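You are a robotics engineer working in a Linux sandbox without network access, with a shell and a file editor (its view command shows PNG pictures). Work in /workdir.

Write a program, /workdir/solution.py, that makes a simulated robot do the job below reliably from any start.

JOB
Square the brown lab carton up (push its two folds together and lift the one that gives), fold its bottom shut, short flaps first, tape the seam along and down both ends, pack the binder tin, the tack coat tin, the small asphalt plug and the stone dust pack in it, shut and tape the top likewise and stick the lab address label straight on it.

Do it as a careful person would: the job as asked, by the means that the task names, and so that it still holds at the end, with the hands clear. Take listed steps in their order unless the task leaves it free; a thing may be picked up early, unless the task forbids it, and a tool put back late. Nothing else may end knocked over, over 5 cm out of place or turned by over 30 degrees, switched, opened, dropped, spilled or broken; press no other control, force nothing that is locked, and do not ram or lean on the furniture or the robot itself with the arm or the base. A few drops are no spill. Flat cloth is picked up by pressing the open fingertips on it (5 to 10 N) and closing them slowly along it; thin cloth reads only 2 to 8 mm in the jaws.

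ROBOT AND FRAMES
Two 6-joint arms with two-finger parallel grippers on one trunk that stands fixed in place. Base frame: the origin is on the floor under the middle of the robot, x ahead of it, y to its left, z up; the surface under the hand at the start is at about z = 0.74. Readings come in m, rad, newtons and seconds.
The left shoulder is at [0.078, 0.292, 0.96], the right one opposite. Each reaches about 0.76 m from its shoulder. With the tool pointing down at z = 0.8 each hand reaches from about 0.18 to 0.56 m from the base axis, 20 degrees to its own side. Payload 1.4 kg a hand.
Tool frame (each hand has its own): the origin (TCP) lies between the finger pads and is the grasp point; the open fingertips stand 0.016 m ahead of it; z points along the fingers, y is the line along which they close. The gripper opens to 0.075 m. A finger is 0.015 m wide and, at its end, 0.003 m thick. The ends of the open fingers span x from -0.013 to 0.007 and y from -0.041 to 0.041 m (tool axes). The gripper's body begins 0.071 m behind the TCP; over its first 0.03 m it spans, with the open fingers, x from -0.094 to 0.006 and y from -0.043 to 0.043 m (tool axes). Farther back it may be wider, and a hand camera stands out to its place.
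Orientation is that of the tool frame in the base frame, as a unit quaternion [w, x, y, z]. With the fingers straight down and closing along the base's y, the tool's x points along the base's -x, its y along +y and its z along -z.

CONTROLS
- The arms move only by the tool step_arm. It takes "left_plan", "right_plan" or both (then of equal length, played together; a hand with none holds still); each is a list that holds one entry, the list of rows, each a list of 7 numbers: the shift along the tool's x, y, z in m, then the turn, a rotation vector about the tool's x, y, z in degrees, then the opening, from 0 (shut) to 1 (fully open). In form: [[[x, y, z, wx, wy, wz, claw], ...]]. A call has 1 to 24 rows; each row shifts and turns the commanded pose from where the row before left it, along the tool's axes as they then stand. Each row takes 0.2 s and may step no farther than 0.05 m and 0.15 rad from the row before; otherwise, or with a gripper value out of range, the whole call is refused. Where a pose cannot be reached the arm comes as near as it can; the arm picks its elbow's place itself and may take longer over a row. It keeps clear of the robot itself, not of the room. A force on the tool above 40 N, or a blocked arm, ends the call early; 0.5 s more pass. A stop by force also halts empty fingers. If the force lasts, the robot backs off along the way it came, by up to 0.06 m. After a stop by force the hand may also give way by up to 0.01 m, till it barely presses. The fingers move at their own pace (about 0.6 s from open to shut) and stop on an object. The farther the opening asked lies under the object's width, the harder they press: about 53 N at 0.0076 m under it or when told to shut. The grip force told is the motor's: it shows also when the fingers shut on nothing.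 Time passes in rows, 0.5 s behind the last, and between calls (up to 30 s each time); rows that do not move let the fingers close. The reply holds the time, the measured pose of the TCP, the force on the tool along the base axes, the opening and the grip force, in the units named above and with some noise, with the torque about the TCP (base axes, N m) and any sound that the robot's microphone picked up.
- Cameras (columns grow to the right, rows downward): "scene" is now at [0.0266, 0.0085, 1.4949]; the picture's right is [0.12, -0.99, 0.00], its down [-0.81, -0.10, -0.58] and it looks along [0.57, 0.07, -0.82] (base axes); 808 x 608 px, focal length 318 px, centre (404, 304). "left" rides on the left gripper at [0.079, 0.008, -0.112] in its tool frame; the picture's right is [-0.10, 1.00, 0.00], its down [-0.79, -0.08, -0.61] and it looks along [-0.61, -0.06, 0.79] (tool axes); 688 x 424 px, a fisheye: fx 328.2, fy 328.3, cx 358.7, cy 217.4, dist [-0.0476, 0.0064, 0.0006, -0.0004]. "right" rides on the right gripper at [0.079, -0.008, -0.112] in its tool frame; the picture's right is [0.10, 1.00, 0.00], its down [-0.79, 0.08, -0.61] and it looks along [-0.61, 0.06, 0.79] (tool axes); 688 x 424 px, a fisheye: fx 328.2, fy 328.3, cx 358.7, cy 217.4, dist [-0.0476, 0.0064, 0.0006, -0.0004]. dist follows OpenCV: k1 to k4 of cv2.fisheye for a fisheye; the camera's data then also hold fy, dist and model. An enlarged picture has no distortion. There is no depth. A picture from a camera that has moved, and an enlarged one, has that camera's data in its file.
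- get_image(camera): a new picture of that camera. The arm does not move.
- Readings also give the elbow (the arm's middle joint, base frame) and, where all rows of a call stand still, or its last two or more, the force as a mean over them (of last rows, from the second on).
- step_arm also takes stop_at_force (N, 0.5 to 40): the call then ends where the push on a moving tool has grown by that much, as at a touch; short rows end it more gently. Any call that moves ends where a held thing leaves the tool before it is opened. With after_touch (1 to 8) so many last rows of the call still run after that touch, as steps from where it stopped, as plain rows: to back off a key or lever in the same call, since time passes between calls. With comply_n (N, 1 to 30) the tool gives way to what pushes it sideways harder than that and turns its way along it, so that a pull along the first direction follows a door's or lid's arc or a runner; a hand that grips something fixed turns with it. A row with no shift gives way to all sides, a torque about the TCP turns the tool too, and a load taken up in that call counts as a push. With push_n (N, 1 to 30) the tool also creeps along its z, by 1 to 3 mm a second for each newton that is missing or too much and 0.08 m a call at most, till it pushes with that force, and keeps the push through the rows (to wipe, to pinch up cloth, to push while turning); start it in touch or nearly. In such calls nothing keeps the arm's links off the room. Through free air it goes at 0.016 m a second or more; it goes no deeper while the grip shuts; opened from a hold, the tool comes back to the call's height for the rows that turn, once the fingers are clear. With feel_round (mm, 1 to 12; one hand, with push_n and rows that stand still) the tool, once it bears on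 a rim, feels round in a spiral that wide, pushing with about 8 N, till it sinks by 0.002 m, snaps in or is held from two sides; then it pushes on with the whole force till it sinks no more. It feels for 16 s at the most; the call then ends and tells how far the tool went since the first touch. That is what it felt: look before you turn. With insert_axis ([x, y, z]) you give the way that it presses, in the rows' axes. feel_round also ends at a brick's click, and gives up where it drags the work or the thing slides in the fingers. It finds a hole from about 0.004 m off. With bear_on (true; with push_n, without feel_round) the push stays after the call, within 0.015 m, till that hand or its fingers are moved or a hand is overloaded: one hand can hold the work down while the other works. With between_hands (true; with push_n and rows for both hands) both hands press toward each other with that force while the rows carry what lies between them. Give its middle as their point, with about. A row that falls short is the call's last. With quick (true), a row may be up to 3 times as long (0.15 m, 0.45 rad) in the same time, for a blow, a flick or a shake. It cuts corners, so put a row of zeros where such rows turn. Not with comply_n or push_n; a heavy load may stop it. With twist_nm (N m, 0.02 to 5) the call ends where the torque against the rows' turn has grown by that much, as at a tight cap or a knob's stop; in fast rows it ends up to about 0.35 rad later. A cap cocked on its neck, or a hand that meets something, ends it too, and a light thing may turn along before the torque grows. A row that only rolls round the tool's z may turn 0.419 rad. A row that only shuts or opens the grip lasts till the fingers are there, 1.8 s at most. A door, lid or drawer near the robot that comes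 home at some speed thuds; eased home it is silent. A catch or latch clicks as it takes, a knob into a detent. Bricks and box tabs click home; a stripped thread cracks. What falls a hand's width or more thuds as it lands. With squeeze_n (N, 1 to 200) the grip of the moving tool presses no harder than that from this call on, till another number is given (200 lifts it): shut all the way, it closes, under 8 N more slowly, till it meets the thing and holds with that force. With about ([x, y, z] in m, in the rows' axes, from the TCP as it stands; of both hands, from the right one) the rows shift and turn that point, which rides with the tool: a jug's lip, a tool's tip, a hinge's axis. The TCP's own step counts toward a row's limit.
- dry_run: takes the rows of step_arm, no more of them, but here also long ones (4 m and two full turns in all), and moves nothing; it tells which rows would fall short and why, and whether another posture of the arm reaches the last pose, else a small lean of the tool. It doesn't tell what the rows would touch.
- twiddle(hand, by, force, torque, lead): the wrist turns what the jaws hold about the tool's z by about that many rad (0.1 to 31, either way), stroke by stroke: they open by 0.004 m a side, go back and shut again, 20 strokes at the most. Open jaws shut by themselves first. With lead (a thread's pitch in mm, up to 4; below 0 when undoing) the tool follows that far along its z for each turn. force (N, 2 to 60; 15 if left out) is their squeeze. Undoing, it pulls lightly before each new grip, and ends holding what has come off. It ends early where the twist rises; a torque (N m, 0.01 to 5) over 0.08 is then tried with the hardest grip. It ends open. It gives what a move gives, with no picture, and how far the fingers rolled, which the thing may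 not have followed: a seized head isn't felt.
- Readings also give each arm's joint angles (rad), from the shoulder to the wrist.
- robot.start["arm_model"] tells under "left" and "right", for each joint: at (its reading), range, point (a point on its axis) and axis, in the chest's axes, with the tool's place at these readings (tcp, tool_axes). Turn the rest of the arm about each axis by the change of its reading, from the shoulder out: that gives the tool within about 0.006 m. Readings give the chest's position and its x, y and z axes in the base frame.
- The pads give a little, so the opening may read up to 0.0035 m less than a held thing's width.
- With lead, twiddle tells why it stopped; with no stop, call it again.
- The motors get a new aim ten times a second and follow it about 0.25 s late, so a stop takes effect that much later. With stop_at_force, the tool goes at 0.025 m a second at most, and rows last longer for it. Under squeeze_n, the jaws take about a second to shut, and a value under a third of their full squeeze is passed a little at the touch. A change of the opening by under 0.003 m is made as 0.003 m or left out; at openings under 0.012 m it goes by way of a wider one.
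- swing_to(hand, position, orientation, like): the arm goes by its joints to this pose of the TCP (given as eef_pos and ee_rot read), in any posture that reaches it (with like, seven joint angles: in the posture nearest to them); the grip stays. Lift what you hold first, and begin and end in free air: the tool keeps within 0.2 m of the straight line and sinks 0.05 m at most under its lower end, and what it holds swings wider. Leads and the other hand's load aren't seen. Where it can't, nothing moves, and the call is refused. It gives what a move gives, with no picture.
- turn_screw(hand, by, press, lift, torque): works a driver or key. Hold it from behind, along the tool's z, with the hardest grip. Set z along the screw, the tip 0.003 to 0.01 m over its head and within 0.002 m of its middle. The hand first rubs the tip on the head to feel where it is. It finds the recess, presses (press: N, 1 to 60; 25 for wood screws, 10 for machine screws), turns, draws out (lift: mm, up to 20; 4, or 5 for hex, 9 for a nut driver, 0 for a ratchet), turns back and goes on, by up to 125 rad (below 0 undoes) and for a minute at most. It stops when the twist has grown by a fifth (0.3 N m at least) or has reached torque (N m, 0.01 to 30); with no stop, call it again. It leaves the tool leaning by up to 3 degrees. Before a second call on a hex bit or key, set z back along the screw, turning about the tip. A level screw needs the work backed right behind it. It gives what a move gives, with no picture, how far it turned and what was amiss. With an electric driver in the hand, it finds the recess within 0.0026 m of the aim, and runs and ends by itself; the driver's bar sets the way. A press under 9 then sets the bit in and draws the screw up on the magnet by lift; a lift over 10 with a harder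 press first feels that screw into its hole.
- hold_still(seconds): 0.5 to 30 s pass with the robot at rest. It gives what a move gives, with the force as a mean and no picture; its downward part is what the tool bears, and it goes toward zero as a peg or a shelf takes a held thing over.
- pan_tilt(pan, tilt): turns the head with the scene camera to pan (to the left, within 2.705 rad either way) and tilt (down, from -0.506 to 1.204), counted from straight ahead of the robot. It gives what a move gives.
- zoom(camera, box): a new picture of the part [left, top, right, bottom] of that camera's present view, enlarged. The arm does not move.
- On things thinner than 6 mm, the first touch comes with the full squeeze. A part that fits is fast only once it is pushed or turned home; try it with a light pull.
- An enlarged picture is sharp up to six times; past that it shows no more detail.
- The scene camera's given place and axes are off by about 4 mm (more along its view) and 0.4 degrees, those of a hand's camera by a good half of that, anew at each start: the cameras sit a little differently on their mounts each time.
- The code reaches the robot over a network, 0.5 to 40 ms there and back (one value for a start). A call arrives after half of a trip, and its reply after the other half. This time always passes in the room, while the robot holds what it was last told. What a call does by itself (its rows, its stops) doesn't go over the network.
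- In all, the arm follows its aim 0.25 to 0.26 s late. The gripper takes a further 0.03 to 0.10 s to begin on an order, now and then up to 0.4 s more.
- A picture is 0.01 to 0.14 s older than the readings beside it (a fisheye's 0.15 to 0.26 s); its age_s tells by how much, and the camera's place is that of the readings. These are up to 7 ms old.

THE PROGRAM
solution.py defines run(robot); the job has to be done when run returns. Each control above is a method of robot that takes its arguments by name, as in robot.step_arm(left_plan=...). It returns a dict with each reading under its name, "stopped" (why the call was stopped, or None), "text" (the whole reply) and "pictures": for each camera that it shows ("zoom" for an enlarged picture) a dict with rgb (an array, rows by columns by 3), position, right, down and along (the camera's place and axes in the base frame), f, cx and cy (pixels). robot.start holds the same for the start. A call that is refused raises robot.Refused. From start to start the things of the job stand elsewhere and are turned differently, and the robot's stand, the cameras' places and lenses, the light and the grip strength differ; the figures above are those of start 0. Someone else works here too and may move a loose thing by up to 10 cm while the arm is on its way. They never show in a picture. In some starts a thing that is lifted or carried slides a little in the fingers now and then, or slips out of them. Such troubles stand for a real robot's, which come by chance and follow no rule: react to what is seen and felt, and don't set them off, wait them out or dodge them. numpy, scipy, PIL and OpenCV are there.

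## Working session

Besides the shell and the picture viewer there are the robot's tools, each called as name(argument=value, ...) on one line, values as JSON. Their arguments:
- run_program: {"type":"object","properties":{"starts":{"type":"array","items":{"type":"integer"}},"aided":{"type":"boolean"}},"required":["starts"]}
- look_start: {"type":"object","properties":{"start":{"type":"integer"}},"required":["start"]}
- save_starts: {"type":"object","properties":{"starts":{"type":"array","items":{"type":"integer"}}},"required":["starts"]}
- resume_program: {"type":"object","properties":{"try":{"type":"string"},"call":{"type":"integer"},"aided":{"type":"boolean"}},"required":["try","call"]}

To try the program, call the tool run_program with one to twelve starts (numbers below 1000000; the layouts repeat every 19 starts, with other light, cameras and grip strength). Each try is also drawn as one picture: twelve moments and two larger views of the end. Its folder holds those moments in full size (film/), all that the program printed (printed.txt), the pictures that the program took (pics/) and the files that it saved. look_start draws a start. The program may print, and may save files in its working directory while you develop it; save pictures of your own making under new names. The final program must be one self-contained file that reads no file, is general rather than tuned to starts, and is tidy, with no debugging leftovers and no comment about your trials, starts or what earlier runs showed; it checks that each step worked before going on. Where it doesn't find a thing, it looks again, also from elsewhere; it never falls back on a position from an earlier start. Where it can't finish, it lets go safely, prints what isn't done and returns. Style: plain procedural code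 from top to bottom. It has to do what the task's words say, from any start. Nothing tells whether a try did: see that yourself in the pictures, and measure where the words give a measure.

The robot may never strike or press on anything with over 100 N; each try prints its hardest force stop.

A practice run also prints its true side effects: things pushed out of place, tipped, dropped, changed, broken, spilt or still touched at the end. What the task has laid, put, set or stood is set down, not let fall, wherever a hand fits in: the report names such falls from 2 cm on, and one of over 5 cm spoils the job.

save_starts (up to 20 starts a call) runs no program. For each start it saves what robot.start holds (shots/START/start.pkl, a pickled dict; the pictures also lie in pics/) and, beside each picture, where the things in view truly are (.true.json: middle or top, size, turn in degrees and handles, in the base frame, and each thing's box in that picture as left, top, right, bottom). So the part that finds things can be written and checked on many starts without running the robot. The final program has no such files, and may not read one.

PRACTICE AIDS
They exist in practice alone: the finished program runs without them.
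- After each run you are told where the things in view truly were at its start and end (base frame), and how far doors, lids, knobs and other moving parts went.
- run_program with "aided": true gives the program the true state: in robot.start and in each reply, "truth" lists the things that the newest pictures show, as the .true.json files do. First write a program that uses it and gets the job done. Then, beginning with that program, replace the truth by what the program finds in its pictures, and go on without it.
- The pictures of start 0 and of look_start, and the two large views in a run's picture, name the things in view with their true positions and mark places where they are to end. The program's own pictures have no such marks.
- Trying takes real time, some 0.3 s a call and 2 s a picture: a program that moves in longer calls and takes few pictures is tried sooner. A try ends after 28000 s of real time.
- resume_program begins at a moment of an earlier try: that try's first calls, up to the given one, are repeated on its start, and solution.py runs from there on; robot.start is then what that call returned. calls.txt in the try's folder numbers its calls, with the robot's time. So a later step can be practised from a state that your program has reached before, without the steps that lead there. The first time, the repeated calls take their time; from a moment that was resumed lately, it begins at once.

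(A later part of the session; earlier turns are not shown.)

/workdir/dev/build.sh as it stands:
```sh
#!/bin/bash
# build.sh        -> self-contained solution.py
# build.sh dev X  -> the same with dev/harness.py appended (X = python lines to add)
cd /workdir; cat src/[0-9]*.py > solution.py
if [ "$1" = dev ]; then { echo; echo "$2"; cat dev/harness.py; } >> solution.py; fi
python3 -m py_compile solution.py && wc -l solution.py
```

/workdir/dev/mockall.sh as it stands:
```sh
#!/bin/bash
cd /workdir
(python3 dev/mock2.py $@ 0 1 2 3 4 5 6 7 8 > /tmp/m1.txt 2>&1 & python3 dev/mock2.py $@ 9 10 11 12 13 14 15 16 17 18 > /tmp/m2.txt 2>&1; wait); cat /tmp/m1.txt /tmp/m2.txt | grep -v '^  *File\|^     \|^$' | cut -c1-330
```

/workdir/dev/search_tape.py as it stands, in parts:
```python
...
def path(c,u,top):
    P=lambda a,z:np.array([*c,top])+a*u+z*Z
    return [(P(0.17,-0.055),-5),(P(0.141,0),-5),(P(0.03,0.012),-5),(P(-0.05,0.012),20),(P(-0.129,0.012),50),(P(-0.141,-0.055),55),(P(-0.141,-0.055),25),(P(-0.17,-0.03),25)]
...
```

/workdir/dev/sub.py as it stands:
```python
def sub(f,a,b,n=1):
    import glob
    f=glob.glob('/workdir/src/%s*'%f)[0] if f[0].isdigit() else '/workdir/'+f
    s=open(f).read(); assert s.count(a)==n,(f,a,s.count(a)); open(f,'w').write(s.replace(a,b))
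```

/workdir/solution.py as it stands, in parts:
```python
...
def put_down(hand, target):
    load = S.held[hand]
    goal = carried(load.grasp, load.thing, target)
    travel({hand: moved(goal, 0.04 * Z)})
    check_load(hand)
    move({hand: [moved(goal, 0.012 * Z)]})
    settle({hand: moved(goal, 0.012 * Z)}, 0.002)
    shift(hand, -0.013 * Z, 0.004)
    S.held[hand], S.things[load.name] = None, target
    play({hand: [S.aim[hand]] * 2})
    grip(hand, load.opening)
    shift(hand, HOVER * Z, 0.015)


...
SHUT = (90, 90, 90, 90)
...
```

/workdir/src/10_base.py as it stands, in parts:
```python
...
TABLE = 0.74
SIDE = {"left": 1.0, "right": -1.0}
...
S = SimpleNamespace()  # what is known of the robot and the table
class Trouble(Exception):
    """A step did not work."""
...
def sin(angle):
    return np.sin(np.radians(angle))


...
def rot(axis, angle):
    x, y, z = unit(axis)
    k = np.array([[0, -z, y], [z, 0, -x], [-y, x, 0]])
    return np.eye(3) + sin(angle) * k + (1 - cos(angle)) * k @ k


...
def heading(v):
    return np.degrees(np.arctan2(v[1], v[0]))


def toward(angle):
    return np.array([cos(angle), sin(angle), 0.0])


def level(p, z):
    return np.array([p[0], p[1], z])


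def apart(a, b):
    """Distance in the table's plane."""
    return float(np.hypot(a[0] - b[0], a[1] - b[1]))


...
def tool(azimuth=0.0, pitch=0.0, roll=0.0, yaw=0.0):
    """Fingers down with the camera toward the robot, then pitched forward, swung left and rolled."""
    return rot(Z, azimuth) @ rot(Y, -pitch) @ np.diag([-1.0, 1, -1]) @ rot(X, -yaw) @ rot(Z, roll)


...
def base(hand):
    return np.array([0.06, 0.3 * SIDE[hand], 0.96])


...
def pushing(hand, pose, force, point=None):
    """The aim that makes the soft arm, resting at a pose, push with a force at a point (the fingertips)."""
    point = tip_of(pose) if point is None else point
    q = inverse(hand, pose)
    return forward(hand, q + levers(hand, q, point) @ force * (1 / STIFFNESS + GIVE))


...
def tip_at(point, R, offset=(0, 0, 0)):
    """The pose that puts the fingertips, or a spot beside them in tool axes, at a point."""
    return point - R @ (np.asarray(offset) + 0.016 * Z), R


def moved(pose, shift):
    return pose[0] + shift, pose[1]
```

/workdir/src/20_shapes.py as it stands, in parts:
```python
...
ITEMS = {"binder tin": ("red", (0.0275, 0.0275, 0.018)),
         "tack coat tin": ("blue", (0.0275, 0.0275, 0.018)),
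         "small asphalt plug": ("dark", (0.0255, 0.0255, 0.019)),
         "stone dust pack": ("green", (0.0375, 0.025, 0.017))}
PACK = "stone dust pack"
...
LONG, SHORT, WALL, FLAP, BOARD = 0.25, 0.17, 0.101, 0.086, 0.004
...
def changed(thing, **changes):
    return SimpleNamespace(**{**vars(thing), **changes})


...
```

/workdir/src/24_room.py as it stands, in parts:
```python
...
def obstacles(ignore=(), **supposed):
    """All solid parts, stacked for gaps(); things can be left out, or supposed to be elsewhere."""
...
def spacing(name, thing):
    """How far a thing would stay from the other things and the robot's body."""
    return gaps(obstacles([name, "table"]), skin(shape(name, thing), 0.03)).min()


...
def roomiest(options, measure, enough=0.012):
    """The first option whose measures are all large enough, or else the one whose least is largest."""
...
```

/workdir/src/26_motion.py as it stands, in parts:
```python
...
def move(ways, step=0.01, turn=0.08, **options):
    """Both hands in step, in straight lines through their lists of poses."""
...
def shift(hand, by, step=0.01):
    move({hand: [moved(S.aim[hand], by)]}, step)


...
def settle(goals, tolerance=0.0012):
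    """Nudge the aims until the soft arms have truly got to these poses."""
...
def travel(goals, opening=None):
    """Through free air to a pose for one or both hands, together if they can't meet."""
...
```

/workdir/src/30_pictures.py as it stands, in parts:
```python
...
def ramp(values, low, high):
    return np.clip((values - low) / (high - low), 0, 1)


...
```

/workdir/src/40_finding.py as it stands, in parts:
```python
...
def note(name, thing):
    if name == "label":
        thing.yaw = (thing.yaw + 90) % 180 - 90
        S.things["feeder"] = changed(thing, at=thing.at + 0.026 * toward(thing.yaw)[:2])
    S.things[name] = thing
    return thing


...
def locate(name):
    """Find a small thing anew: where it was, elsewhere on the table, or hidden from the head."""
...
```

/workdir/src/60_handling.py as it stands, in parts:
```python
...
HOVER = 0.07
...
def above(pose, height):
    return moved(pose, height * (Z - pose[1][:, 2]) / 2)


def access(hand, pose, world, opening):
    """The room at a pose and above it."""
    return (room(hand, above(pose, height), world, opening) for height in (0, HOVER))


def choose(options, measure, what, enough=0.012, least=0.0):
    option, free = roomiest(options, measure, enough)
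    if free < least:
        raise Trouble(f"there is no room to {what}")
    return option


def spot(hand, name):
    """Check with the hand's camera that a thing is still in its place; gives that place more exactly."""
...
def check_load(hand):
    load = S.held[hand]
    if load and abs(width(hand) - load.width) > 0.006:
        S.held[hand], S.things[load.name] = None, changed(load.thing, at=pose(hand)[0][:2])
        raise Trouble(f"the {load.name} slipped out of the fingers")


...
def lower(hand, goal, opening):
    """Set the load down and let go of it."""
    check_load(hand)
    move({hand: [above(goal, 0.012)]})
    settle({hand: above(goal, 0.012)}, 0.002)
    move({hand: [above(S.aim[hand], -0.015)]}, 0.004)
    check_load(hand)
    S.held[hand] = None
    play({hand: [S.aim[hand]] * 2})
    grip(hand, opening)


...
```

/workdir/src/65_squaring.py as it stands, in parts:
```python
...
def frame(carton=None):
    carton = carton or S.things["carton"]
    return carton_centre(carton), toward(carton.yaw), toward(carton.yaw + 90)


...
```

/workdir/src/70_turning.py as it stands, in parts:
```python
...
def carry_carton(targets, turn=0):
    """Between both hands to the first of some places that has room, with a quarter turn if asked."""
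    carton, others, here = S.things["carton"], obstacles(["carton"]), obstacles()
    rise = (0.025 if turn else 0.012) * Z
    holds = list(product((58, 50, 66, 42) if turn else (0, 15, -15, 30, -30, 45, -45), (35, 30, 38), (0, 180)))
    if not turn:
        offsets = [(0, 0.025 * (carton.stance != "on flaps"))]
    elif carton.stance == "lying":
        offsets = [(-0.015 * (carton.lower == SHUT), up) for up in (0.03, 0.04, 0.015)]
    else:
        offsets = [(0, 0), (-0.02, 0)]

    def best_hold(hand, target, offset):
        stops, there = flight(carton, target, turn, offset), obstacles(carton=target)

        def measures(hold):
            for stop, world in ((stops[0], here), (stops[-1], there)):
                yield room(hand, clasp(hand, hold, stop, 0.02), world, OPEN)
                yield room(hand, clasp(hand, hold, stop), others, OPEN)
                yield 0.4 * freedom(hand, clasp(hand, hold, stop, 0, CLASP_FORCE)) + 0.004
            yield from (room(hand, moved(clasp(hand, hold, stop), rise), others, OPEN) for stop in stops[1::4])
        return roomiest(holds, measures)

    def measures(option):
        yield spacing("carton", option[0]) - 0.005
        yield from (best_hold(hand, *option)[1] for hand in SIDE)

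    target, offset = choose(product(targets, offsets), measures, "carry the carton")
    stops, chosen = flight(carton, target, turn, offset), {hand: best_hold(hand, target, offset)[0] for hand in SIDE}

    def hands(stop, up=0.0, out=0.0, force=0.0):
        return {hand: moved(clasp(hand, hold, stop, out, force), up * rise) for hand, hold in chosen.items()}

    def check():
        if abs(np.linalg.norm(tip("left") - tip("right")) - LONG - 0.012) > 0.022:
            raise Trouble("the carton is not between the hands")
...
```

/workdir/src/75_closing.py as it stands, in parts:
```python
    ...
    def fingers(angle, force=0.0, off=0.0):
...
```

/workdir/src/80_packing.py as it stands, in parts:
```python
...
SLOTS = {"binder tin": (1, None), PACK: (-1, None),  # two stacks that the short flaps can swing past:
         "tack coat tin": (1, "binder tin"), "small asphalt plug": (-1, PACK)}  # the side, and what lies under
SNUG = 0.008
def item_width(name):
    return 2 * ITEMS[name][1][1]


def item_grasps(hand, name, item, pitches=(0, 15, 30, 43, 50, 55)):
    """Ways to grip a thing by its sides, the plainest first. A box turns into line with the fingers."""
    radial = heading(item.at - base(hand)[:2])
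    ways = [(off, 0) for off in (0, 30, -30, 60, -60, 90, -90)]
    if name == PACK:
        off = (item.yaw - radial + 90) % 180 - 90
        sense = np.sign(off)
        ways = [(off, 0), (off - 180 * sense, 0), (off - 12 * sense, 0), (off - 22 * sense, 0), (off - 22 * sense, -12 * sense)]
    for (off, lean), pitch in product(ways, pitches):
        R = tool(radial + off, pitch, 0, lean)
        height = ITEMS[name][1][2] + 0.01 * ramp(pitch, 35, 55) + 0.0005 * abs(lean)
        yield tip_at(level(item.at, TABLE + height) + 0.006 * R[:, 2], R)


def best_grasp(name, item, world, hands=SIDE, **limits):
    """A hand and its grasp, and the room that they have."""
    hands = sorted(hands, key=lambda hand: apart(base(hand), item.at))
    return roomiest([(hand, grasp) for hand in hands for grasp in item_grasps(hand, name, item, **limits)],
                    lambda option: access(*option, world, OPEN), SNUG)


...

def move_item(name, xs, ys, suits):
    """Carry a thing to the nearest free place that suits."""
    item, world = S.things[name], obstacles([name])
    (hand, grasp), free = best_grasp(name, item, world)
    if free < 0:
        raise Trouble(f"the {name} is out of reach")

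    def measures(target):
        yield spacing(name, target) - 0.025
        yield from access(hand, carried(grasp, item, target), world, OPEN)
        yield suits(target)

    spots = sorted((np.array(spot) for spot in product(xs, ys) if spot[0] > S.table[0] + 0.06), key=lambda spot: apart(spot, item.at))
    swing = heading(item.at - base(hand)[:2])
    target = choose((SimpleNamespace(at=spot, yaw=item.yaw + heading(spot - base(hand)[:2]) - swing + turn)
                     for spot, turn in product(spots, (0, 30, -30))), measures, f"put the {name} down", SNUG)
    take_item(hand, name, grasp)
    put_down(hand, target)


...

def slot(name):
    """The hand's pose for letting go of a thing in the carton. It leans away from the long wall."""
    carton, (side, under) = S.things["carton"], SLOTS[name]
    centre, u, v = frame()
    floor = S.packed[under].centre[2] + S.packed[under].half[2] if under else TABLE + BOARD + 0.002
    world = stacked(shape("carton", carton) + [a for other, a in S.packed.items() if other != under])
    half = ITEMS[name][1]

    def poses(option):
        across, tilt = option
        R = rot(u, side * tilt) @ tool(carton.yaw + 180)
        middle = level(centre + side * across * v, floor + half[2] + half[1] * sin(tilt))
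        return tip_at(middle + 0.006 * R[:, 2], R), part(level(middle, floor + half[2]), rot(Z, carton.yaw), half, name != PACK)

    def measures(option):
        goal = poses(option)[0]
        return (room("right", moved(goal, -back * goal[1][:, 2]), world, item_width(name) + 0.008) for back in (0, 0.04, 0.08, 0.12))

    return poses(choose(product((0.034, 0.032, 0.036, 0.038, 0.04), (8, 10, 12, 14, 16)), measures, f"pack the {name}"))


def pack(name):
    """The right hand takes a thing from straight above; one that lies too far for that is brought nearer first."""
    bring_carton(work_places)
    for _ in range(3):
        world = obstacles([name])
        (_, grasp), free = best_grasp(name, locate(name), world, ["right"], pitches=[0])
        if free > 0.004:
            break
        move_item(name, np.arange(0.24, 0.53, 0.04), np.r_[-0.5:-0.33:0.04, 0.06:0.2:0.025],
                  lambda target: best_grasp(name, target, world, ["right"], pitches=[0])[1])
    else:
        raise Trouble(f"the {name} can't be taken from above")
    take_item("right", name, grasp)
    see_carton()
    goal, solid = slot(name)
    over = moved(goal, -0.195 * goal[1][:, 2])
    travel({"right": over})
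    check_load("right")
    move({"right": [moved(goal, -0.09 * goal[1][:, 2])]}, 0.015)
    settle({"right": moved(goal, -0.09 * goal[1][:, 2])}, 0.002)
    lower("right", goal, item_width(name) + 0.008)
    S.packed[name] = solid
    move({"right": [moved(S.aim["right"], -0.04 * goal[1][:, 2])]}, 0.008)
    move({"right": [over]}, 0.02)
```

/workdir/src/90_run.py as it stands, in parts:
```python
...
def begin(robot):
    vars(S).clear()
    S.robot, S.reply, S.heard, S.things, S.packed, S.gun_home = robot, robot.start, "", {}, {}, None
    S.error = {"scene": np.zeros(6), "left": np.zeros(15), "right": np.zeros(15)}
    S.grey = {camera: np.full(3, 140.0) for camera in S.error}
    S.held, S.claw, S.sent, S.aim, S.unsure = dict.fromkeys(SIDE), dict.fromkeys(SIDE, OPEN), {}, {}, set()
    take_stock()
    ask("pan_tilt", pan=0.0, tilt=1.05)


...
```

```bash
cd /workdir; python3 - <<'E'
import sys; sys.path.insert(0,'dev')
from sub import sub
f='src/80_packing.py'; s=open(f).read()
a=s.index('def slot('); b=s.index('def pack(')
s=s[:a]+'''def way_in(name):
    """The hand's poses from over the carton down to a thing's place in it, leaning away from the long wall."""
    (centre, u, v), (side, under), half = frame(), SLOTS[name], ITEMS[name][1]
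    R = rot(u, side * 15) @ tool(heading(u) + 180)
    rest = BOARD + 0.002 + (2 * ITEMS[under][1][2] if under else 0) + half[2] + half[1] * sin(15)
    return [tip_at(level(centre + side * across * v, TABLE + height) + 0.006 * R[:, 2], R)
            for across, height in ((0.02, 0.245), (0.025, 0.17), (0.034, 0.115), (0.038, rest + 0.035), (0.038, rest))]


'''+s[b:]
a=s.index('    goal, solid = slot(name)')
s=s[:a]+'''    over, *down, goal = way_in(name)
    travel({"right": over})
    check_load("right")
    for stop in down:
        move({"right": [stop]}, 0.012)
        settle({"right": stop}, 0.002)
    lower("right", goal, item_width(name) + 0.008)
    move({"right": down[-1:]}, 0.006)
    move({"right": [*down[-2::-1], over]}, 0.015)


'''
open(f,'w').write(s)
sub('70','(-0.015 * (carton.lower == SHUT), up)','(-0.022 * (carton.lower == SHUT), up)')
sub('70','        return roomiest(holds, measures)','        return roomiest(holds, measures, 0.01)')
sub('70','measures, "carry the carton")','measures, "carry the carton", 0.007)')
sub('60','''    move({hand: [above(goal, 0.012)]})
    settle({hand: above(goal, 0.012)}, 0.002)
    move({hand: [above(S.aim[hand], -0.015)]}, 0.004)
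''','''    move({hand: [moved(goal, 0.012 * Z)]})
    settle({hand: moved(goal, 0.012 * Z)}, 0.002)
    shift(hand, -0.015 * Z, 0.004)
''')
sub('90',"S.heard, S.things, S.packed, S.gun_home = robot, robot.start, \"\", {}, {}, None","S.heard, S.things, S.gun_home = robot, robot.start, \"\", {}, None")
E
time dev/mockall.sh -q | grep -v '^    [a-z~^]'
```

```text
== 0: t=980 calls=416 pics=87 cpu=7.7 
== 1: t=953 calls=400 pics=86 cpu=8.0 
== 2: t=965 calls=404 pics=85 cpu=12.8 
== 3: t=960 calls=402 pics=86 cpu=10.5 
== 4: t=966 calls=403 pics=86 cpu=9.0 
== 5: t=938 calls=388 pics=83 cpu=7.7 
== 6: t=975 calls=405 pics=86 cpu=11.5 
== 7: t=985 calls=410 pics=87 cpu=12.6 
== 8: t=975 calls=413 pics=86 cpu=8.6 
== 9: t=961 calls=402 pics=86 cpu=8.1 
== 10: t=960 calls=400 pics=85 cpu=7.9 
Trouble: the stone dust pack is out of reach
== 11: t=562 calls=224 pics=60 cpu=4.2 
== 12: t=961 calls=403 pics=85 cpu=11.7 
== 13: t=966 calls=404 pics=85 cpu=8.9 
   choose carry the carton 0 
Trouble: no room to carry the carton
== 14: t=533 calls=204 pics=54 cpu=6.5 
   choose put the stone dust pack down 7 
== 15: t=965 calls=404 pics=86 cpu=10.0 
== 16: t=957 calls=401 pics=86 cpu=6.2 
== 17: t=936 calls=385 pics=84 cpu=10.1 
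== 18: t=969 calls=403 pics=85 cpu=11.4 
real	1m29.845s
user	2m54.625s
sys	0m0.265s
```

```bash
cd /workdir; python3 - <<'E'
import sys; sys.path.insert(0,'dev')
from sub import sub
f='src/80_packing.py'; s=open(f).read()
a=s.index('def item_grasps('); b=s.index('def best_grasp(')
s=s[:a]+'''def item_grasps(hand, name, item, pitches=(0, 15, 25, 35, 43, 50, 55)):
    """Ways to grip a thing by its sides, the plainest first. A box turns into line with the fingers."""
    radial = heading(item.at - base(hand)[:2])
    along = (item.yaw - radial + 90) % 180 - 90
    offs = along + np.array([0, -180 * np.sign(along), 12, -12]) if name == PACK else (0, 30, -30, 60, -60, 90, -90)
    for off, pitch in product(offs, pitches):
        R = tool(radial + off, pitch)
        yield tip_at(level(item.at, TABLE + ITEMS[name][1][2] + 0.01 * ramp(pitch, 35, 55)) + 0.006 * R[:, 2], R)


'''+s[b:]
a=s.index('def move_item(')
s=s[:a]+'''def drag_item(name):
    """With a fingertip on its top, slide a thing to where it can be gripped."""
    item, world = S.things[name], obstacles([name])
    hand = min(SIDE, key=lambda hand: apart(base(hand), item.at))
    radial, top = heading(item.at - base(hand)[:2]), TABLE + 2 * ITEMS[name][1][2]

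    def finger(at, R):
        return tip_at(level(at, top) - 0.008 * toward(radial), R)

    def measures(option):
        way, R = option
        for share in (1, 0, 0.25, 0.5, 0.75):
            yield spacing(name, changed(item, at=item.at + share * way)) - 0.002
            yield from access(hand, finger(item.at + share * way, R), world, 0.0)
        yield best_grasp(name, changed(item, at=item.at + way), world)[1]

    ways = [length * toward(radial + 180 + turn)[:2] for length, turn in product((0.06, 0.1, 0.15), (0, 30, -30, 60, -60, 90, -90))]
    way, R = choose(product(ways, [tool(radial, pitch, roll) for pitch, roll in product((20, 32, 40), (90, -90))]),
                    measures, f"slide the {name}", SNUG)
    travel({hand: above(finger(item.at, R), HOVER)}, 0.0)
    start = finger(spot(hand, name).at, R)
    move({hand: [moved(start, 0.012 * Z)]})
    settle({hand: moved(start, 0.012 * Z)}, 0.002)
    move({hand: [pushing(hand, moved(start, share * level(way, 0)), -6 * Z) for share in (0, 0.5, 1.15)]}, 0.005)
    note(name, changed(item, at=item.at + way))
    move({hand: [moved(start, level(way, 0.01)), above(moved(start, level(way, 0)), HOVER)]}, 0.015)


'''+s[a:]
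s=s.replace('''    item, world = S.things[name], obstacles([name])
    (hand, grasp), free = best_grasp(name, item, world)
    if free < 0:
        raise Trouble(f"the {name} is out of reach")
''','''    for _ in range(3):
        item, world = S.things[name], obstacles([name])
        (hand, grasp), free = best_grasp(name, item, world)
        if free > 0.004:
            break
        drag_item(name)
        locate(name)
    else:
        raise Trouble(f"the {name} is out of reach")
''')
open(f,'w').write(s)
E
python3 dev/mock2.py -q -v 14 2>&1 | grep -v '^  *File\|^     \|^$' | cut -c1-200 | tail -12;  python3 dev/mock2.py -q -v 1 11 15 | grep 'slide\|==\|Troub\|put the st'
```

```text
   choose tape the left wall 39 85
tape_seam cpu 0.5 sim 120
   choose carry the carton 15 [(0.39 -0.12 -90) [-0.02 0]]
   choose carry the carton 11 [(0.37 -0.12 -102) [-0.022 0.04]]
turn_carton upright cpu 2.8 sim 62
   choose put the carton 156 (0.39 -0.12 -90)
   choose carry the carton 0 [(0.39 -0.14 -90) [0 0.025]]
    carry_carton([place for place in targets(carton) if apart(place.at, wanted.at) < tolerance])
    ~~~~~~~~~~~~^^^^^^^^^^^^^^^^^^^^^^^^^^^^^^^^^^^^^^^^^^^^^^^^^^^^^^^^^^^^^^^^^^^^^^^^^^^^^^^^
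    for h,rows in pl.items():
Trouble: no room to carry the carton
== 14: t=533 calls=204 pics=54 cpu=6.6 
   choose slide the stone dust pack 8 [[-0.06  -0.002] z[ 0.34  0.01 -0.94]]
   choose put the stone dust pack down 6 (0.32 0.08 -115)
== 1: t=974 calls=406 pics=88 cpu=9.7 
   choose put the stone dust pack down 11 (0.36 0.13 -16)
== 11: t=953 calls=400 pics=86 cpu=7.0 
   choose slide the stone dust pack 8 [[ 0.019 -0.057] z[ 0.32  0.11 -0.94]]
   choose put the stone dust pack down 8 (0.36 0.13 125)
== 15: t=983 calls=410 pics=88 cpu=10.4 
```

```bash
cd /workdir; python3 - <<'E'
import sys; sys.path.insert(0,'dev')
from sub import sub
sub('70','''offsets = [(0, 0.025 * (carton.stance != "on flaps"))]''','''offsets = [(0, 0)] if carton.stance == "on flaps" else [(0, 0.025), (0, 0.037)]''')
E
python3 dev/mock2.py -q -v 14 2>&1 | grep 'carry\|==\|Troub'; cat dev/e34.py dev/e35.py; cat src/30_pictures.py
```

```text
   choose carry the carton 18 [(0.37 -0.08 -90) [-0.0 0.03]]
   choose carry the carton 19 [(0.39 -0.12 -90) [0 0]]
   choose carry the carton 15 [(0.39 -0.12 -90) [-0.02 0]]
   choose carry the carton 11 [(0.37 -0.12 -102) [-0.022 0.04]]
   choose carry the carton 6 [(0.39 -0.14 -90) [0 0.037]]
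== 14: t=983 calls=409 pics=86 cpu=10.5 
from lib import *
def run(robot):
    begin(robot); T=ST['truth']; park(claw=1); snap(None); h='left'
    t=T['lab address label']; c=np.array(t['centre']); e=np.array([*cs(t['yaw']),0]); f=np.cross(Z,e); E=c-0.057*f
    travel('right',*look_pose('right',E,[0.15,-1,0.25],0.36)); zoom_at('a','right',E)
    dip=45; z=cs(dip)[0]*f-cs(dip)[1]*Z; y=-(cs(dip)[1]*f+cs(dip)[0]*Z); R=np.column_stack([np.cross(y,z),y,z])
    up=lambda P,w: finger(P,R,-1,w)
    def rep(tag,pic=None):
        r=ST['r']
        if pic: zoom_at(pic,'right',E+0.02*f+0.01*Z,55)
        else: snap(None,'right')
        print(tag,r['time'],ftip(h,-1).round(3),r['left_grip_width'],r['left_force'],tr('lab address label'),T['lab address label']['foot_top_z'],T['label feeder']['centre'],heard())
    G=E+0.02*f+0.003*Z
    travel2({h:[up(G+0.1*Z-0.03*f,0.05),up(G+0.02*Z-0.02*f,0.05)]},claw=0.05/0.075); move(h,*up(G,0.05),step=0.005); settle(h,up(G,0.05)[0]); rep('at','b'); snap('b2','left')
    for w in(0.03,0.015): move(h,*up(G,w),claw=w/0.075); grip(h,w/0.075,n=2); rep(w,'c%d'%(w*1000))
    move(h,*up(G,0.0),claw=0); grip(h,0,n=3); rep('shut','d')
    for k in(1,2,3):
        shift(h,-0.02*f+0.007*Z,step=0.004); rep('pull','e%d'%k)
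    shift(h,0.06*Z,step=0.01); rep('up'); zoom_at('f','right',tip(h)+0.02*f,90); snap('f2','left')
from lib import *
def run(robot):
    begin(robot); T=ST['truth']; h='left'; travel('right',[0.3,-0.4,1.0],tool(0))
    C=np.array([0.44,0.0,0.754]); f=np.array([*cs(-65),0]); e=np.cross(f,Z)
    def Rd(dip):
        z=cs(dip)[0]*f-cs(dip)[1]*Z; y=-(cs(dip)[1]*f+cs(dip)[0]*Z); return np.column_stack([np.cross(y,z),y,z])
    def rep(tag,pic=None):
        r=ST['r']
        if pic: zoom_at(pic,'right',C+0.02*Z,80)
        else: snap(None,'right')
        t=T['lab address label']; d=tip(h)-C; l=np.array(t['centre'])-C
        print(tag,r['time'],np.array([d@f,d@e,d[2]]).round(3),r['left_force'],np.array([l@f,l@e,l[2]]).round(3),t['yaw'],t['tilt'],t['foot_top_z'],heard())
    travel('right',*look_pose('right',C,[-0.5,-1,0.35],0.3))
    shift(h,0.05*Z); far=C+0.057*f
    at=lambda a,dip,r=0.094,up=0: tipto(far+r*(-cs(a)[0]*f+cs(a)[1]*Z)+up*Z,Rd(dip))
    travel(h,*at(56,45,up=0.08)); move(h,*at(56,45,up=0.015),step=0.015); rep('over','a')
    move(h,*at(56,45,up=-0.002),step=0.005); rep('touch','b')
    for a,dip in((40,40),(25,35),(12,32),(4,30)):
        move(h,*at(a,dip),step=0.006); rep(a,'c%d'%a)
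    grip(h,0.2,n=3); rep('open','d')
    for k in(1,2):
        shift(h,-0.015*f+0.003*Z,step=0.004); rep('back','e%d'%k)
    shift(h,0.06*Z-0.02*f,step=0.01); rep('up','f'); snap_at('g',C,0.1)
# ---------------------------------------------------------------- pictures

def project(picture, points):
    x, y, z = np.moveaxis((points - picture.position) @ picture.R, -1, 0)
    if picture.dist is None:
        scale = 1 / np.maximum(z, 1e-3)
    else:
        radius = np.hypot(x, y) + 1e-12
        angle = np.arctan2(radius, z)
        scale = angle * np.polyval([*picture.dist[::-1], 1], angle ** 2) / radius
    return np.stack([x * scale, y * scale], -1) * picture.f + picture.middle


def rays(picture, pixels):
    """Lines of sight of a picture without distortion."""
    flat = (np.asarray(pixels, float) - picture.middle) / picture.f
    return np.concatenate([flat, np.ones_like(flat[..., :1])], -1) @ picture.R.T


def meet(picture, sight, point, normal):
    """Where lines of sight meet a plane."""
    return picture.position + sight * ((point - picture.position) @ normal / (sight @ normal))[..., None]


def sample(picture, image, points):
    pixels = project(picture, points).astype(np.float32)
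    return cv2.remap(image, pixels[..., 0], pixels[..., 1], cv2.INTER_LINEAR)


def developed(reply, key, camera):
    """A picture of a reply, with the camera's place as the robot tells it."""
    data = reply["pictures"][key]
    R = Rotation.from_matrix(np.column_stack([data["right"], data["down"], data["along"]])).as_matrix()
    picture = SimpleNamespace(camera=camera, rgb=np.asarray(data["rgb"]), f=data["f"], dist=data.get("dist"),
                              middle=np.array([data["cx"], data["cy"]]) - 0.5, told=(np.array(data["position"]), R))
    if camera != "scene":
        p, held = read_pose(S.reply, camera)
        picture.q = inverse(camera, (p, held))
        picture.mount = held.T @ (picture.told[0] - p), held.T @ R
    return corrected(picture, S.error)


def corrected(picture, errors):
    """The picture with its camera where it truly was."""
    error = errors[picture.camera]
    if picture.camera == "scene":
        return changed(picture, position=picture.told[0] + error[:3], R=turned(error[3:]) @ picture.told[1])
    p, R = true_pose(picture.camera, picture.q, error)
    return changed(picture, position=p + R @ (picture.mount[0] + error[9:12]),
                   R=R @ turned(error[12:]) @ picture.mount[1])


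def photo(camera):
    return developed(ask("get_image", camera=camera), camera, camera)


def close_up(point, radius):
    """An enlarged picture of the scene camera round a point."""
    wide = S.overview
    height, width = wide.rgb.shape[:2]
    half = np.clip(radius * wide.f / ((point - wide.position) @ wide.R[:, 2]), height / 12, height / 2 - 1)
    half = np.array([half * width / height, half])
    middle = np.clip(project(wide, point), half, [width, height] - half)
    return developed(ask("zoom", camera="scene", box=[float(a) for a in (*(middle - half), *(middle + half))]),
                     "zoom", "scene")


def aimed(picture, point, radius, size=420):
    """The part of a picture round a point, as seen by a camera without distortion that looks straight at it."""
    along = unit(point - picture.position)
    view = changed(picture, R=axes(unit(cross(picture.R[:, 1], along)), along), dist=None,
                   f=size / 2 * max(np.linalg.norm(point - picture.position) / radius, 0.7),
                   middle=np.full(2, size / 2 - 0.5))
    points = view.position + rays(view, np.moveaxis(np.indices((size, size))[::-1], 0, -1))
    view.rgb = sample(picture, picture.rgb, points)
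    view.grey = table_colour(picture)
    return view


def table_colour(picture):
    """The colour of the bare table in this picture, against which all other colours are judged."""
    grid = np.stack(np.meshgrid(np.arange(0.28, 0.75, 0.005), np.arange(-0.6, 0.6, 0.005), [TABLE]), -1)[:, :, 0]
    pixels = sample(picture, picture.rgb, grid).reshape(-1, 3).astype(float)
    pixels = pixels[(pixels.min(1) > 0.72 * pixels.max(1)) & (pixels.mean(1) > 85) & (pixels.mean(1) < 200)]
    if len(pixels) > 150:
        S.grey[picture.camera] = np.median(pixels, 0)
    return S.grey[picture.camera]


def ramp(values, low, high):
    return np.clip((values - low) / (high - low), 0, 1)


def likeness(rgb, grey, colour):
    """For each pixel, from 0 to 1, how well it fits a named colour."""
    logs = np.log(cv2.GaussianBlur(rgb.astype(np.float32), (0, 0), 1.0) + 4) - np.log(np.float32(grey) + 4)
    red, yellow, light = logs[..., 0] - logs[..., 1], logs[..., 1] - logs[..., 2], logs.mean(-1)
    warm, plain = red + yellow, ramp(np.abs(red) + np.abs(yellow), 0.4, 0.2)
    if colour == "card":
        return ramp(warm, 0.1, 0.4) * ramp(yellow - 0.4 * red, -0.05, 0.05) * ramp(light, -2.2, -1.8)
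    if colour == "bare card":
        return ramp(warm, 0.1, 0.4) * ramp(warm, 0.9, 0.7) * ramp(light, -1.6, -1.2)
    if colour == "gun":
        return ramp(warm, 0.4, 0.8)
    if colour == "red":
        return ramp(red - yellow, 0.15, 0.5)
    if colour == "orange":
        return ramp(yellow, 0.4, 0.55) * ramp(red, 0.25, 0.35)
    if colour == "blue":
        return ramp(-warm, 0.2, 0.6) * ramp(-yellow, 0.05, 0.2)
    if colour == "green":
        return ramp(yellow - red, 0.15, 0.55) * ramp(-red, 0.05, 0.25)
    if colour == "dark":
        return ramp(light, -0.3, -0.6) * ramp(np.abs(warm), 0.7, 0.4)
    if colour == "white":
        return ramp(light, 0.05, 0.25) * plain
    return ramp(light, -0.5, -0.3) * ramp(np.abs(red) + np.abs(yellow), 0.16, 0.1)


def outline(picture, clouds, paints=repeat(1)):
    """The mask of the pixels that convex clouds of points cover; a paint of 0 rubs out what lies behind."""
    mask = np.zeros(picture.rgb.shape[:2], np.uint8)
    for cloud, paint in zip(clouds, paints):
        if picture.dist is None:
            cloud = cloud[(cloud - picture.position) @ picture.R[:, 2] > 0.01]
        if len(cloud) > 2:
            pixels = np.clip(project(picture, cloud), -4000, 4000) * 16
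            cv2.fillConvexPoly(mask, cv2.convexHull(pixels.astype(np.int32)), paint, shift=4)
    return mask


def hidden(picture, names=()):
    """The mask of the pixels that the robot, the named things or the picture's border take up."""
    clouds = [np.array([[x, y, 0.86] for x in np.linspace(-0.1, 0.152, 8) for y in np.linspace(-0.4, 0.4, 9)])]
    for hand in SIDE:
        p, R = pose(hand)
        blocks = hand_blocks(width(hand))
        own = picture.camera == hand
        clouds += [p + block @ R.T for block in (blocks[:3] if own else blocks)]
        if S.held[hand] and S.held[hand].name in names:
            clouds.append(p + S.held[hand].skin @ R.T)
        if not own:
            joints = chain(hand, inverse(hand, (p, R)))[1]
            clouds += [np.vstack([joints[k] + 0.04 * BOX_CORNERS, joints[k + 1] + 0.035 * BOX_CORNERS]) for k in (1, 2, 3)]
    clouds += [corners(a) for name in names if name in S.things for a in shape(name, S.things[name])]
    mask = outline(picture, clouds) | (picture.rgb.max(-1) == 0)
    return cv2.dilate(mask, np.ones((7, 7), np.uint8))


def match(view, colour, parts_for, start, steps, ignore=(), paints=repeat(1)):
    """Fit the outline of a shape to the pixels of a colour. Gives the shape's numbers, a score, the
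    share of its visible outline that has the colour, and the share of it that is visible."""
    seen = 1 - hidden(view, ignore)
    gain = (2 * likeness(view.rgb, view.grey, colour) - 1) * seen

    def mask(numbers):
        return outline(view, [corners(a) for a in parts_for(numbers)], paints)

    def score(numbers):
        return cv2.sumElems(cv2.copyTo(gain, mask(numbers)))[0]

    best, steps = np.array(start, float), np.diag(steps)
    steps = steps[steps.any(1)]
    top = score(best)
    for scale in (1, 0.5, 0.25, 0.12, 0.06, 0.03):
        for _ in range(12):
            before = top
            for step in np.vstack([steps, -steps]) * scale:
                value = score(best + step)
                if value > top:
                    best, top = best + step, value
            if top == before:
                break
    whole, visible = int(mask(best).sum()), int((mask(best) & seen).sum())
    return SimpleNamespace(numbers=best, score=top, share=0.5 + 0.5 * top / max(visible, 1), visible=visible / max(whole, 1))
```

```bash
cd /workdir; dev/build.sh dev "TRACE=('carry_carton','fold_short_flaps','fold_long_flap','tape_seam','pack','drag_item')"
```

```text
2050 solution.py
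```

run_program(starts=[20,40,47,52], aided=true)

```text
start 20: the program ran to its end; ended at 374 s after 237 calls; force stops 0; side effects: none; picture: runs/080_start20/film.png
truly, at the start (base frame, m): binder tin middle [0.616, 0.18, 0.758], turned -126.0 degrees; brown lab carton inside top [0.365, 0.085, 0.828], turned -90.0 degrees; tack coat tin middle [0.627, -0.47, 0.758], turned 18.0 degrees; small asphalt plug middle [0.698, -0.364, 0.759], turned 2.0 degrees; stone dust pack middle [0.683, 0.318, 0.757], turned -74.0 degrees; lab address label middle [0.405, 0.33, 0.815], turned -90.0 degrees; brown lab carton left bottom flap middle [0.32, 0.125, 0.749], turned to 0.0 degrees (shut 90.0, open 0.0); brown lab carton front bottom flap middle [0.316, 0.085, 0.742], turned to 0.0 degrees (shut 90.0, open 0.0); brown lab carton left wall middle [0.41, 0.125, 0.749], turned to 2.0 degrees (shut 90.0, open 0.0); red tape gun middle [0.416, -0.321, 0.769], turned 10.0 degrees; label feeder middle [0.431, 0.33, 0.777], turned -90.0 degrees; brown lab carton left top flap middle [0.5, 0.125, 0.749], turned to 0.0 degrees (shut 90.0, open 0.0); brown lab carton front top flap middle [0.504, 0.085, 0.742], turned to 0.0 degrees (shut 90.0, open 0.0); brown lab carton back bottom flap middle [0.316, -0.085, 0.752], turned to 0.0 degrees (shut 90.0, open 0.0); brown lab carton back wall middle [0.41, -0.085, 0.752], turned to 178.0 degrees (shut 90.0, open 0.0); brown lab carton right bottom flap middle [0.32, -0.125, 0.745], turned to -0.0 degrees (shut 90.0, open 0.0)
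truly, at the end (base frame, m): brown lab carton middle [0.286, -0.063, 0.876], turned -91.0 degrees; binder tin middle [0.616, 0.18, 0.758], turned -126.0 degrees; tack coat tin middle [0.627, -0.47, 0.758], turned 18.0 degrees; small asphalt plug middle [0.698, -0.364, 0.759], turned 2.0 degrees; stone dust pack middle [0.683, 0.318, 0.757], turned -74.0 degrees; lab address label middle [0.405, 0.33, 0.815], turned -90.0 degrees; red tape gun middle [0.33, -0.627, 0.769], turned 43.0 degrees; label feeder middle [0.431, 0.33, 0.777], turned -90.0 degrees; brown lab carton right wall middle [0.372, -0.189, 0.876], turned to 91.1 degrees (shut 90.0, open 0.0); brown lab carton right bottom flap middle [0.371, -0.146, 0.924], turned to 88.4 degrees (shut 90.0, open 0.0)
truly, parts that move: brown lab carton left bottom flap turns from 90 (shut) to 0 (open) degrees: 0 at the start, 0 to 153.7 on the way, 92.9 at the end; brown lab carton front bottom flap turns from 90 (shut) to 0 (open) degrees: 0 at the start, 0 to 90.4 on the way, 52.4 at the end; brown lab carton left wall turns from 90 (shut) to 0 (open) degrees: 2 at the start, 2 to 135 on the way, 91.1 at the end; brown lab carton left top flap turns from 90 (shut) to 0 (open) degrees: 0 at the start, 0 to 2.6 on the way, 1.1 at the end; brown lab carton front top flap turns from 90 (shut) to 0 (open) degrees: 0 at the start, -1.1 to 1.7 on the way, 1 at the end; brown lab carton back bottom flap turns from 90 (shut) to 0 (open) degrees: 0 at the start, 0 to 90.3 on the way, 68.2 at the end; brown lab carton back wall turns from 90 (shut) to 0 (open) degrees: 178 at the start, 45 to 178 on the way, 88.9 at the end; brown lab carton right bottom flap turns from 90 (shut) to 0 (open) degrees: -0 at the start, -0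 to 144.7 on the way, 88.4 at the end
FAILED fold its bottom shut

start 40: the program ran to its end; ended at 389 s after 237 calls; force stops 0; side effects: none; picture: runs/080_start40/film.png
truly, at the start (base frame, m): binder tin middle [0.487, 0.138, 0.758], turned 17.0 degrees; brown lab carton inside top [0.265, 0.185, 0.828], turned -90.0 degrees; tack coat tin middle [0.569, -0.209, 0.758], turned -170.0 degrees; small asphalt plug middle [0.502, 0.033, 0.759], turned -97.0 degrees; stone dust pack middle [0.525, 0.234, 0.757], turned -141.0 degrees; lab address label middle [0.305, 0.43, 0.815], turned -90.0 degrees; red tape gun middle [0.316, -0.221, 0.769], turned 10.0 degrees; brown lab carton left wall middle [0.31, 0.225, 0.749], turned to 2.0 degrees (shut 90.0, open 0.0); brown lab carton left bottom flap middle [0.22, 0.225, 0.749], turned to 0.0 degrees (shut 90.0, open 0.0); label feeder middle [0.331, 0.43, 0.777], turned -90.0 degrees; brown lab carton left top flap middle [0.4, 0.225, 0.749], turned to 0.0 degrees (shut 90.0, open 0.0); brown lab carton front bottom flap middle [0.216, 0.185, 0.742], turned to 0.0 degrees (shut 90.0, open 0.0); brown lab carton front top flap middle [0.404, 0.185, 0.742], turned to 0.0 degrees (shut 90.0, open 0.0); brown lab carton back wall middle [0.31, 0.015, 0.752], turned to 178.0 degrees (shut 90.0, open 0.0); brown lab carton back bottom flap middle [0.216, 0.015, 0.752], turned to 0.0 degrees (shut 90.0, open 0.0); brown lab carton back top flap middle [0.404, 0.015, 0.752], turned to 0.0 degrees (shut 90.0, open 0.0)
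truly, at the end (base frame, m): brown lab carton middle [0.28, -0.105, 0.876], turned -92.0 degrees; binder tin middle [0.487, 0.138, 0.758], turned 17.0 degrees; tack coat tin middle [0.569, -0.209, 0.758], turned -170.0 degrees; small asphalt plug middle [0.498, 0.339, 0.759], turned -60.0 degrees; stone dust pack middle [0.525, 0.234, 0.757], turned -141.0 degrees; lab address label middle [0.305, 0.43, 0.815], turned -90.0 degrees; red tape gun middle [0.218, -0.555, 0.769], turned 51.0 degrees; label feeder middle [0.331, 0.43, 0.777], turned -90.0 degrees; brown lab carton right wall middle [0.364, -0.233, 0.876], turned to 91.1 degrees (shut 90.0, open 0.0); brown lab carton right bottom flap middle [0.364, -0.19, 0.925], turned to 88.3 degrees (shut 90.0, open 0.0); brown lab carton right top flap middle [0.363, -0.233, 0.787], turned to 0.0 degrees (shut 90.0, open 0.0); brown lab carton front bottom flap middle [0.313, -0.106, 0.955], turned to 50.6 degrees (shut 90.0, open 0.0)
truly, parts that move: brown lab carton left wall turns from 90 (shut) to 0 (open) degrees: 2 at the start, 2 to 135 on the way, 91.1 at the end; brown lab carton left bottom flap turns from 90 (shut) to 0 (open) degrees: 0 at the start, 0 to 154.9 on the way, 93.5 at the end; brown lab carton left top flap turns from 90 (shut) to 0 (open) degrees: 0 at the start, 0 to 2.1 on the way, 1.1 at the end; brown lab carton front bottom flap turns from 90 (shut) to 0 (open) degrees: 0 at the start, 0 to 90.4 on the way, 50.6 at the end; brown lab carton front top flap turns from 90 (shut) to 0 (open) degrees: 0 at the start, -0.7 to 1.1 on the way, -0.2 at the end; brown lab carton back wall turns from 90 (shut) to 0 (open) degrees: 178 at the start, 45 to 178 on the way, 88.9 at the end;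 brown lab carton back bottom flap turns from 90 (shut) to 0 (open) degrees: 0 at the start, 0 to 90.3 on the way, 50.2 at the end; brown lab carton back top flap turns from 90 (shut) to 0 (open) degrees: 0 at the start, 0 to 2.4 on the way, 0.7 at the end
FAILED fold its bottom shut

start 47: the program ran to its end; ended at 358 s after 224 calls; force stops 0; side effects: none; picture: runs/080_start47/film.png
truly, at the start (base frame, m): binder tin middle [0.692, 0.063, 0.758], turned -178.0 degrees; brown lab carton inside top [0.415, 0.135, 0.828], turned -90.0 degrees; tack coat tin middle [0.658, -0.103, 0.758], turned 163.0 degrees; small asphalt plug middle [0.718, -0.337, 0.759], turned -10.0 degrees; stone dust pack middle [0.635, 0.306, 0.757], turned -151.0 degrees; lab address label middle [0.455, 0.38, 0.815], turned -90.0 degrees; brown lab carton left bottom flap middle [0.37, 0.175, 0.749], turned to 0.0 degrees (shut 90.0, open 0.0); brown lab carton front bottom flap middle [0.366, 0.135, 0.742], turned to 0.0 degrees (shut 90.0, open 0.0); brown lab carton back bottom flap middle [0.366, -0.035, 0.752], turned to 0.0 degrees (shut 90.0, open 0.0); brown lab carton left wall middle [0.46, 0.175, 0.749], turned to 2.0 degrees (shut 90.0, open 0.0); brown lab carton back wall middle [0.46, -0.035, 0.752], turned to 178.0 degrees (shut 90.0, open 0.0); brown lab carton left top flap middle [0.55, 0.175, 0.749], turned to 0.0 degrees (shut 90.0, open 0.0); label feeder middle [0.481, 0.38, 0.777], turned -90.0 degrees; brown lab carton front top flap middle [0.554, 0.135, 0.742], turned to 0.0 degrees (shut 90.0, open 0.0); brown lab carton back top flap middle [0.554, -0.035, 0.752], turned to 0.0 degrees (shut 90.0, open 0.0); red tape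 gun middle [0.466, -0.271, 0.769], turned 10.0 degrees
truly, at the end (base frame, m): brown lab carton middle [0.286, -0.106, 0.876], turned -92.0 degrees; binder tin middle [0.692, 0.063, 0.758], turned -178.0 degrees; tack coat tin middle [0.658, -0.103, 0.758], turned 163.0 degrees; small asphalt plug middle [0.718, -0.337, 0.759], turned -10.0 degrees; stone dust pack middle [0.635, 0.306, 0.757], turned -151.0 degrees; lab address label middle [0.455, 0.38, 0.815], turned -90.0 degrees; red tape gun middle [0.368, -0.586, 0.769], turned 35.0 degrees; brown lab carton right wall middle [0.368, -0.235, 0.876], turned to 90.5 degrees (shut 90.0, open 0.0); brown lab carton right bottom flap middle [0.369, -0.192, 0.925], turned to 87.9 degrees (shut 90.0, open 0.0); label feeder middle [0.481, 0.38, 0.777], turned -90.0 degrees; brown lab carton right top flap middle [0.368, -0.235, 0.787], turned to 0.0 degrees (shut 90.0, open 0.0); brown lab carton front bottom flap middle [0.32, -0.107, 0.954], turned to 52.2 degrees (shut 90.0, open 0.0)
truly, parts that move: brown lab carton left bottom flap turns from 90 (shut) to 0 (open) degrees: 0 at the start, 0 to 151.1 on the way, 91 at the end; brown lab carton front bottom flap turns from 90 (shut) to 0 (open) degrees: 0 at the start, 0 to 90.3 on the way, 52.2 at the end; brown lab carton back bottom flap turns from 90 (shut) to 0 (open) degrees: 0 at the start, 0 to 90.3 on the way, 49.7 at the end; brown lab carton left wall turns from 90 (shut) to 0 (open) degrees: 2 at the start, 2 to 135 on the way, 90.5 at the end; brown lab carton back wall turns from 90 (shut) to 0 (open) degrees: 178 at the start, 45 to 178 on the way, 89.5 at the end; brown lab carton left top flap turns from 90 (shut) to 0 (open) degrees: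 0 at the start, 0 to 2.5 on the way, 1.1 at the end; brown lab carton front top flap turns from 90 (shut) to 0 (open) degrees: 0 at the start, -0.7 to 3.6 on the way, 0.5 at the end; brown lab carton back top flap turns from 90 (shut) to 0 (open) degrees: 0 at the start, -1.6 to 2.2 on the way, 0.6 at the end
FAILED fold its bottom shut

start 52: the program ran to its end; ended at 394 s after 249 calls; force stops 0; side effects: none; picture: runs/080_start52/film.png
truly, at the start (base frame, m): binder tin middle [0.556, -0.017, 0.758], turned -48.0 degrees; brown lab carton inside top [0.274, -0.002, 0.828], turned -90.0 degrees; tack coat tin middle [0.63, -0.575, 0.758], turned 38.0 degrees; small asphalt plug middle [0.633, -0.367, 0.759], turned -10.0 degrees; stone dust pack middle [0.588, 0.238, 0.757], turned 1.0 degrees; lab address label middle [0.357, 0.256, 0.815], turned -98.0 degrees; brown lab carton left wall middle [0.319, 0.038, 0.749], turned to 2.0 degrees (shut 90.0, open 0.0); label feeder middle [0.382, 0.252, 0.777], turned -98.0 degrees; brown lab carton left bottom flap middle [0.229, 0.038, 0.749], turned to 0.0 degrees (shut 90.0, open 0.0); brown lab carton left top flap middle [0.409, 0.037, 0.749], turned to 0.0 degrees (shut 90.0, open 0.0); brown lab carton front bottom flap middle [0.225, -0.002, 0.742], turned to 0.0 degrees (shut 90.0, open 0.0); brown lab carton front top flap middle [0.413, -0.003, 0.742], turned to 0.0 degrees (shut 90.0, open 0.0); red tape gun middle [0.361, -0.389, 0.769], turned 8.0 degrees; brown lab carton back wall middle [0.317, -0.172, 0.752], turned to 178.0 degrees (shut 90.0, open 0.0); brown lab carton right bottom flap middle [0.227, -0.212, 0.745], turned to -0.0 degrees (shut 90.0, open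 0.0); brown lab carton back bottom flap middle [0.224, -0.172, 0.752], turned to 0.0 degrees (shut 90.0, open 0.0)
truly, at the end (base frame, m): brown lab carton middle [0.297, -0.115, 0.876], turned -94.0 degrees; binder tin middle [0.552, -0.434, 0.758], turned -93.0 degrees; brown lab carton inside top [0.384, -0.121, 0.921], turned -94.0 degrees; tack coat tin middle [0.63, -0.575, 0.758], turned 38.0 degrees; small asphalt plug middle [0.633, -0.367, 0.759], turned -10.0 degrees; stone dust pack middle [0.588, 0.238, 0.757], turned 1.0 degrees; lab address label middle [0.358, 0.262, 0.815], turned -99.0 degrees; red tape gun middle [0.253, -0.627, 0.769], turned 35.0 degrees; brown lab carton right wall middle [0.375, -0.248, 0.876], turned to 89.7 degrees (shut 90.0, open 0.0); brown lab carton right bottom flap middle [0.378, -0.205, 0.925], turned to 87.5 degrees (shut 90.0, open 0.0); brown lab carton right top flap middle [0.375, -0.248, 0.787], turned to 0.0 degrees (shut 90.0, open 0.0); label feeder middle [0.384, 0.258, 0.777], turned -99.0 degrees; brown lab carton front bottom flap middle [0.33, -0.117, 0.955], turned to 50.2 degrees (shut 90.0, open 0.0)
truly, parts that move: brown lab carton left wall turns from 90 (shut) to 0 (open) degrees: 2 at the start, 2 to 135 on the way, 89.7 at the end; brown lab carton left bottom flap turns from 90 (shut) to 0 (open) degrees: 0 at the start, 0 to 152.6 on the way, 92 at the end; brown lab carton left top flap turns from 90 (shut) to 0 (open) degrees: 0 at the start, 0 to 2.8 on the way, 1.2 at the end; brown lab carton front bottom flap turns from 90 (shut) to 0 (open) degrees: 0 at the start, -1.5 to 90.3 on the way, 50.2 at the end; brown lab carton front top flap turns from 90 (shut) to 0 (open) degrees: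 0 at the start, -0.9 to 1.3 on the way, 0.7 at the end; brown lab carton back wall turns from 90 (shut) to 0 (open) degrees: 178 at the start, 45 to 178 on the way, 90.3 at the end; brown lab carton right bottom flap turns from 90 (shut) to 0 (open) degrees: -0 at the start, -0 to 144.2 on the way, 87.5 at the end; brown lab carton back bottom flap turns from 90 (shut) to 0 (open) degrees: 0 at the start, 0 to 90.3 on the way, 50.4 at the end
FAILED fold its bottom shut
```

```bash
cd /workdir; for d in runs/080_*; do echo $d; grep -v '^[0-9]* [0-9]*  ' $d/log.txt | cut -c1-170 | tail -n +8; done
```

```text
runs/080_start20
107 114 == step 6 keep the tack coat tin within reach cpu 13
109 114 == step 7 keep the small asphalt plug within reach cpu 13
111 114 == step 8 keep the stone dust pack within reach cpu 14
113 114 == step 9 square the carton up cpu 15
161 229 == step 10 stand it bottom up cpu 19
177 259 == step 11 fold its bottom shut cpu 22
224 359 fold_flaps: the move was stopped: stopped in row 5 (left hand): the arm was blocked; the commanded pose is now the measured one
229 368 fold_flaps: the carton is not seen as it should be
231 370 withdraw: the move was stopped: left hand out of reach, approached as far as the arm can: row 2 (row 2: joint 4 at its end (1 is at the shoulder); short by 0.006 
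235 373 fold_flaps: the carton is not seen as it should be
237 373 fold_flaps: the carton is not seen as it should be
237 373 FAILED fold its bottom shut
runs/080_start40
102 116 == step 6 keep the tack coat tin within reach cpu 12
104 116 == step 7 keep the small asphalt plug within reach cpu 13
122 146 == step 8 keep the stone dust pack within reach cpu 14
125 149 == step 9 square the carton up cpu 15
174 263 == step 10 stand it bottom up cpu 19
189 292 == step 11 fold its bottom shut cpu 22
224 375 fold_flaps: the move was stopped: stopped in row 5 (left hand): the arm was blocked; the commanded pose is now the measured one
229 384 fold_flaps: the carton is not seen as it should be
231 385 withdraw: the move was stopped: left hand out of reach, approached as far as the arm can: row 1 (row 1: joint 4 at its end (1 is at the shoulder); short by 0.008 
235 388 fold_flaps: the carton is not seen as it should be
237 388 fold_flaps: the carton is not seen as it should be
237 388 FAILED fold its bottom shut
runs/080_start47
104 112 == step 6 keep the tack coat tin within reach cpu 13
106 112 == step 7 keep the small asphalt plug within reach cpu 13
108 112 == step 8 keep the stone dust pack within reach cpu 14
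110 112 == step 9 square the carton up cpu 15
159 230 == step 10 stand it bottom up cpu 19
176 260 == step 11 fold its bottom shut cpu 22
212 344 fold_flaps: the move was stopped: stopped in row 5 (left hand): the arm was blocked; the commanded pose is now the measured one
216 353 withdraw: the move was stopped: left hand out of reach, approached as far as the arm can: row 2 (row 2: joint 4 at its end (1 is at the shoulder); short by 0.016 
220 356 fold_flaps: the carton is not seen as it should be
222 356 fold_flaps: the carton is not seen as it should be
224 356 fold_flaps: the carton is not seen as it should be
224 356 FAILED fold its bottom shut
runs/080_start52
120 136 == step 6 keep the tack coat tin within reach cpu 13
123 139 == step 7 keep the small asphalt plug within reach cpu 14
125 139 == step 8 keep the stone dust pack within reach cpu 14
127 139 == step 9 square the carton up cpu 15
176 252 == step 10 stand it bottom up cpu 20
192 282 == step 11 fold its bottom shut cpu 22
239 382 fold_flaps: the move was stopped: stopped in row 5 (left hand): the arm was blocked; the commanded pose is now the measured one
245 392 fold_flaps: the carton is not seen as it should be
247 392 fold_flaps: the carton is not seen as it should be
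249 392 fold_flaps: the carton is not seen as it should be
249 392 FAILED fold its bottom shut
```

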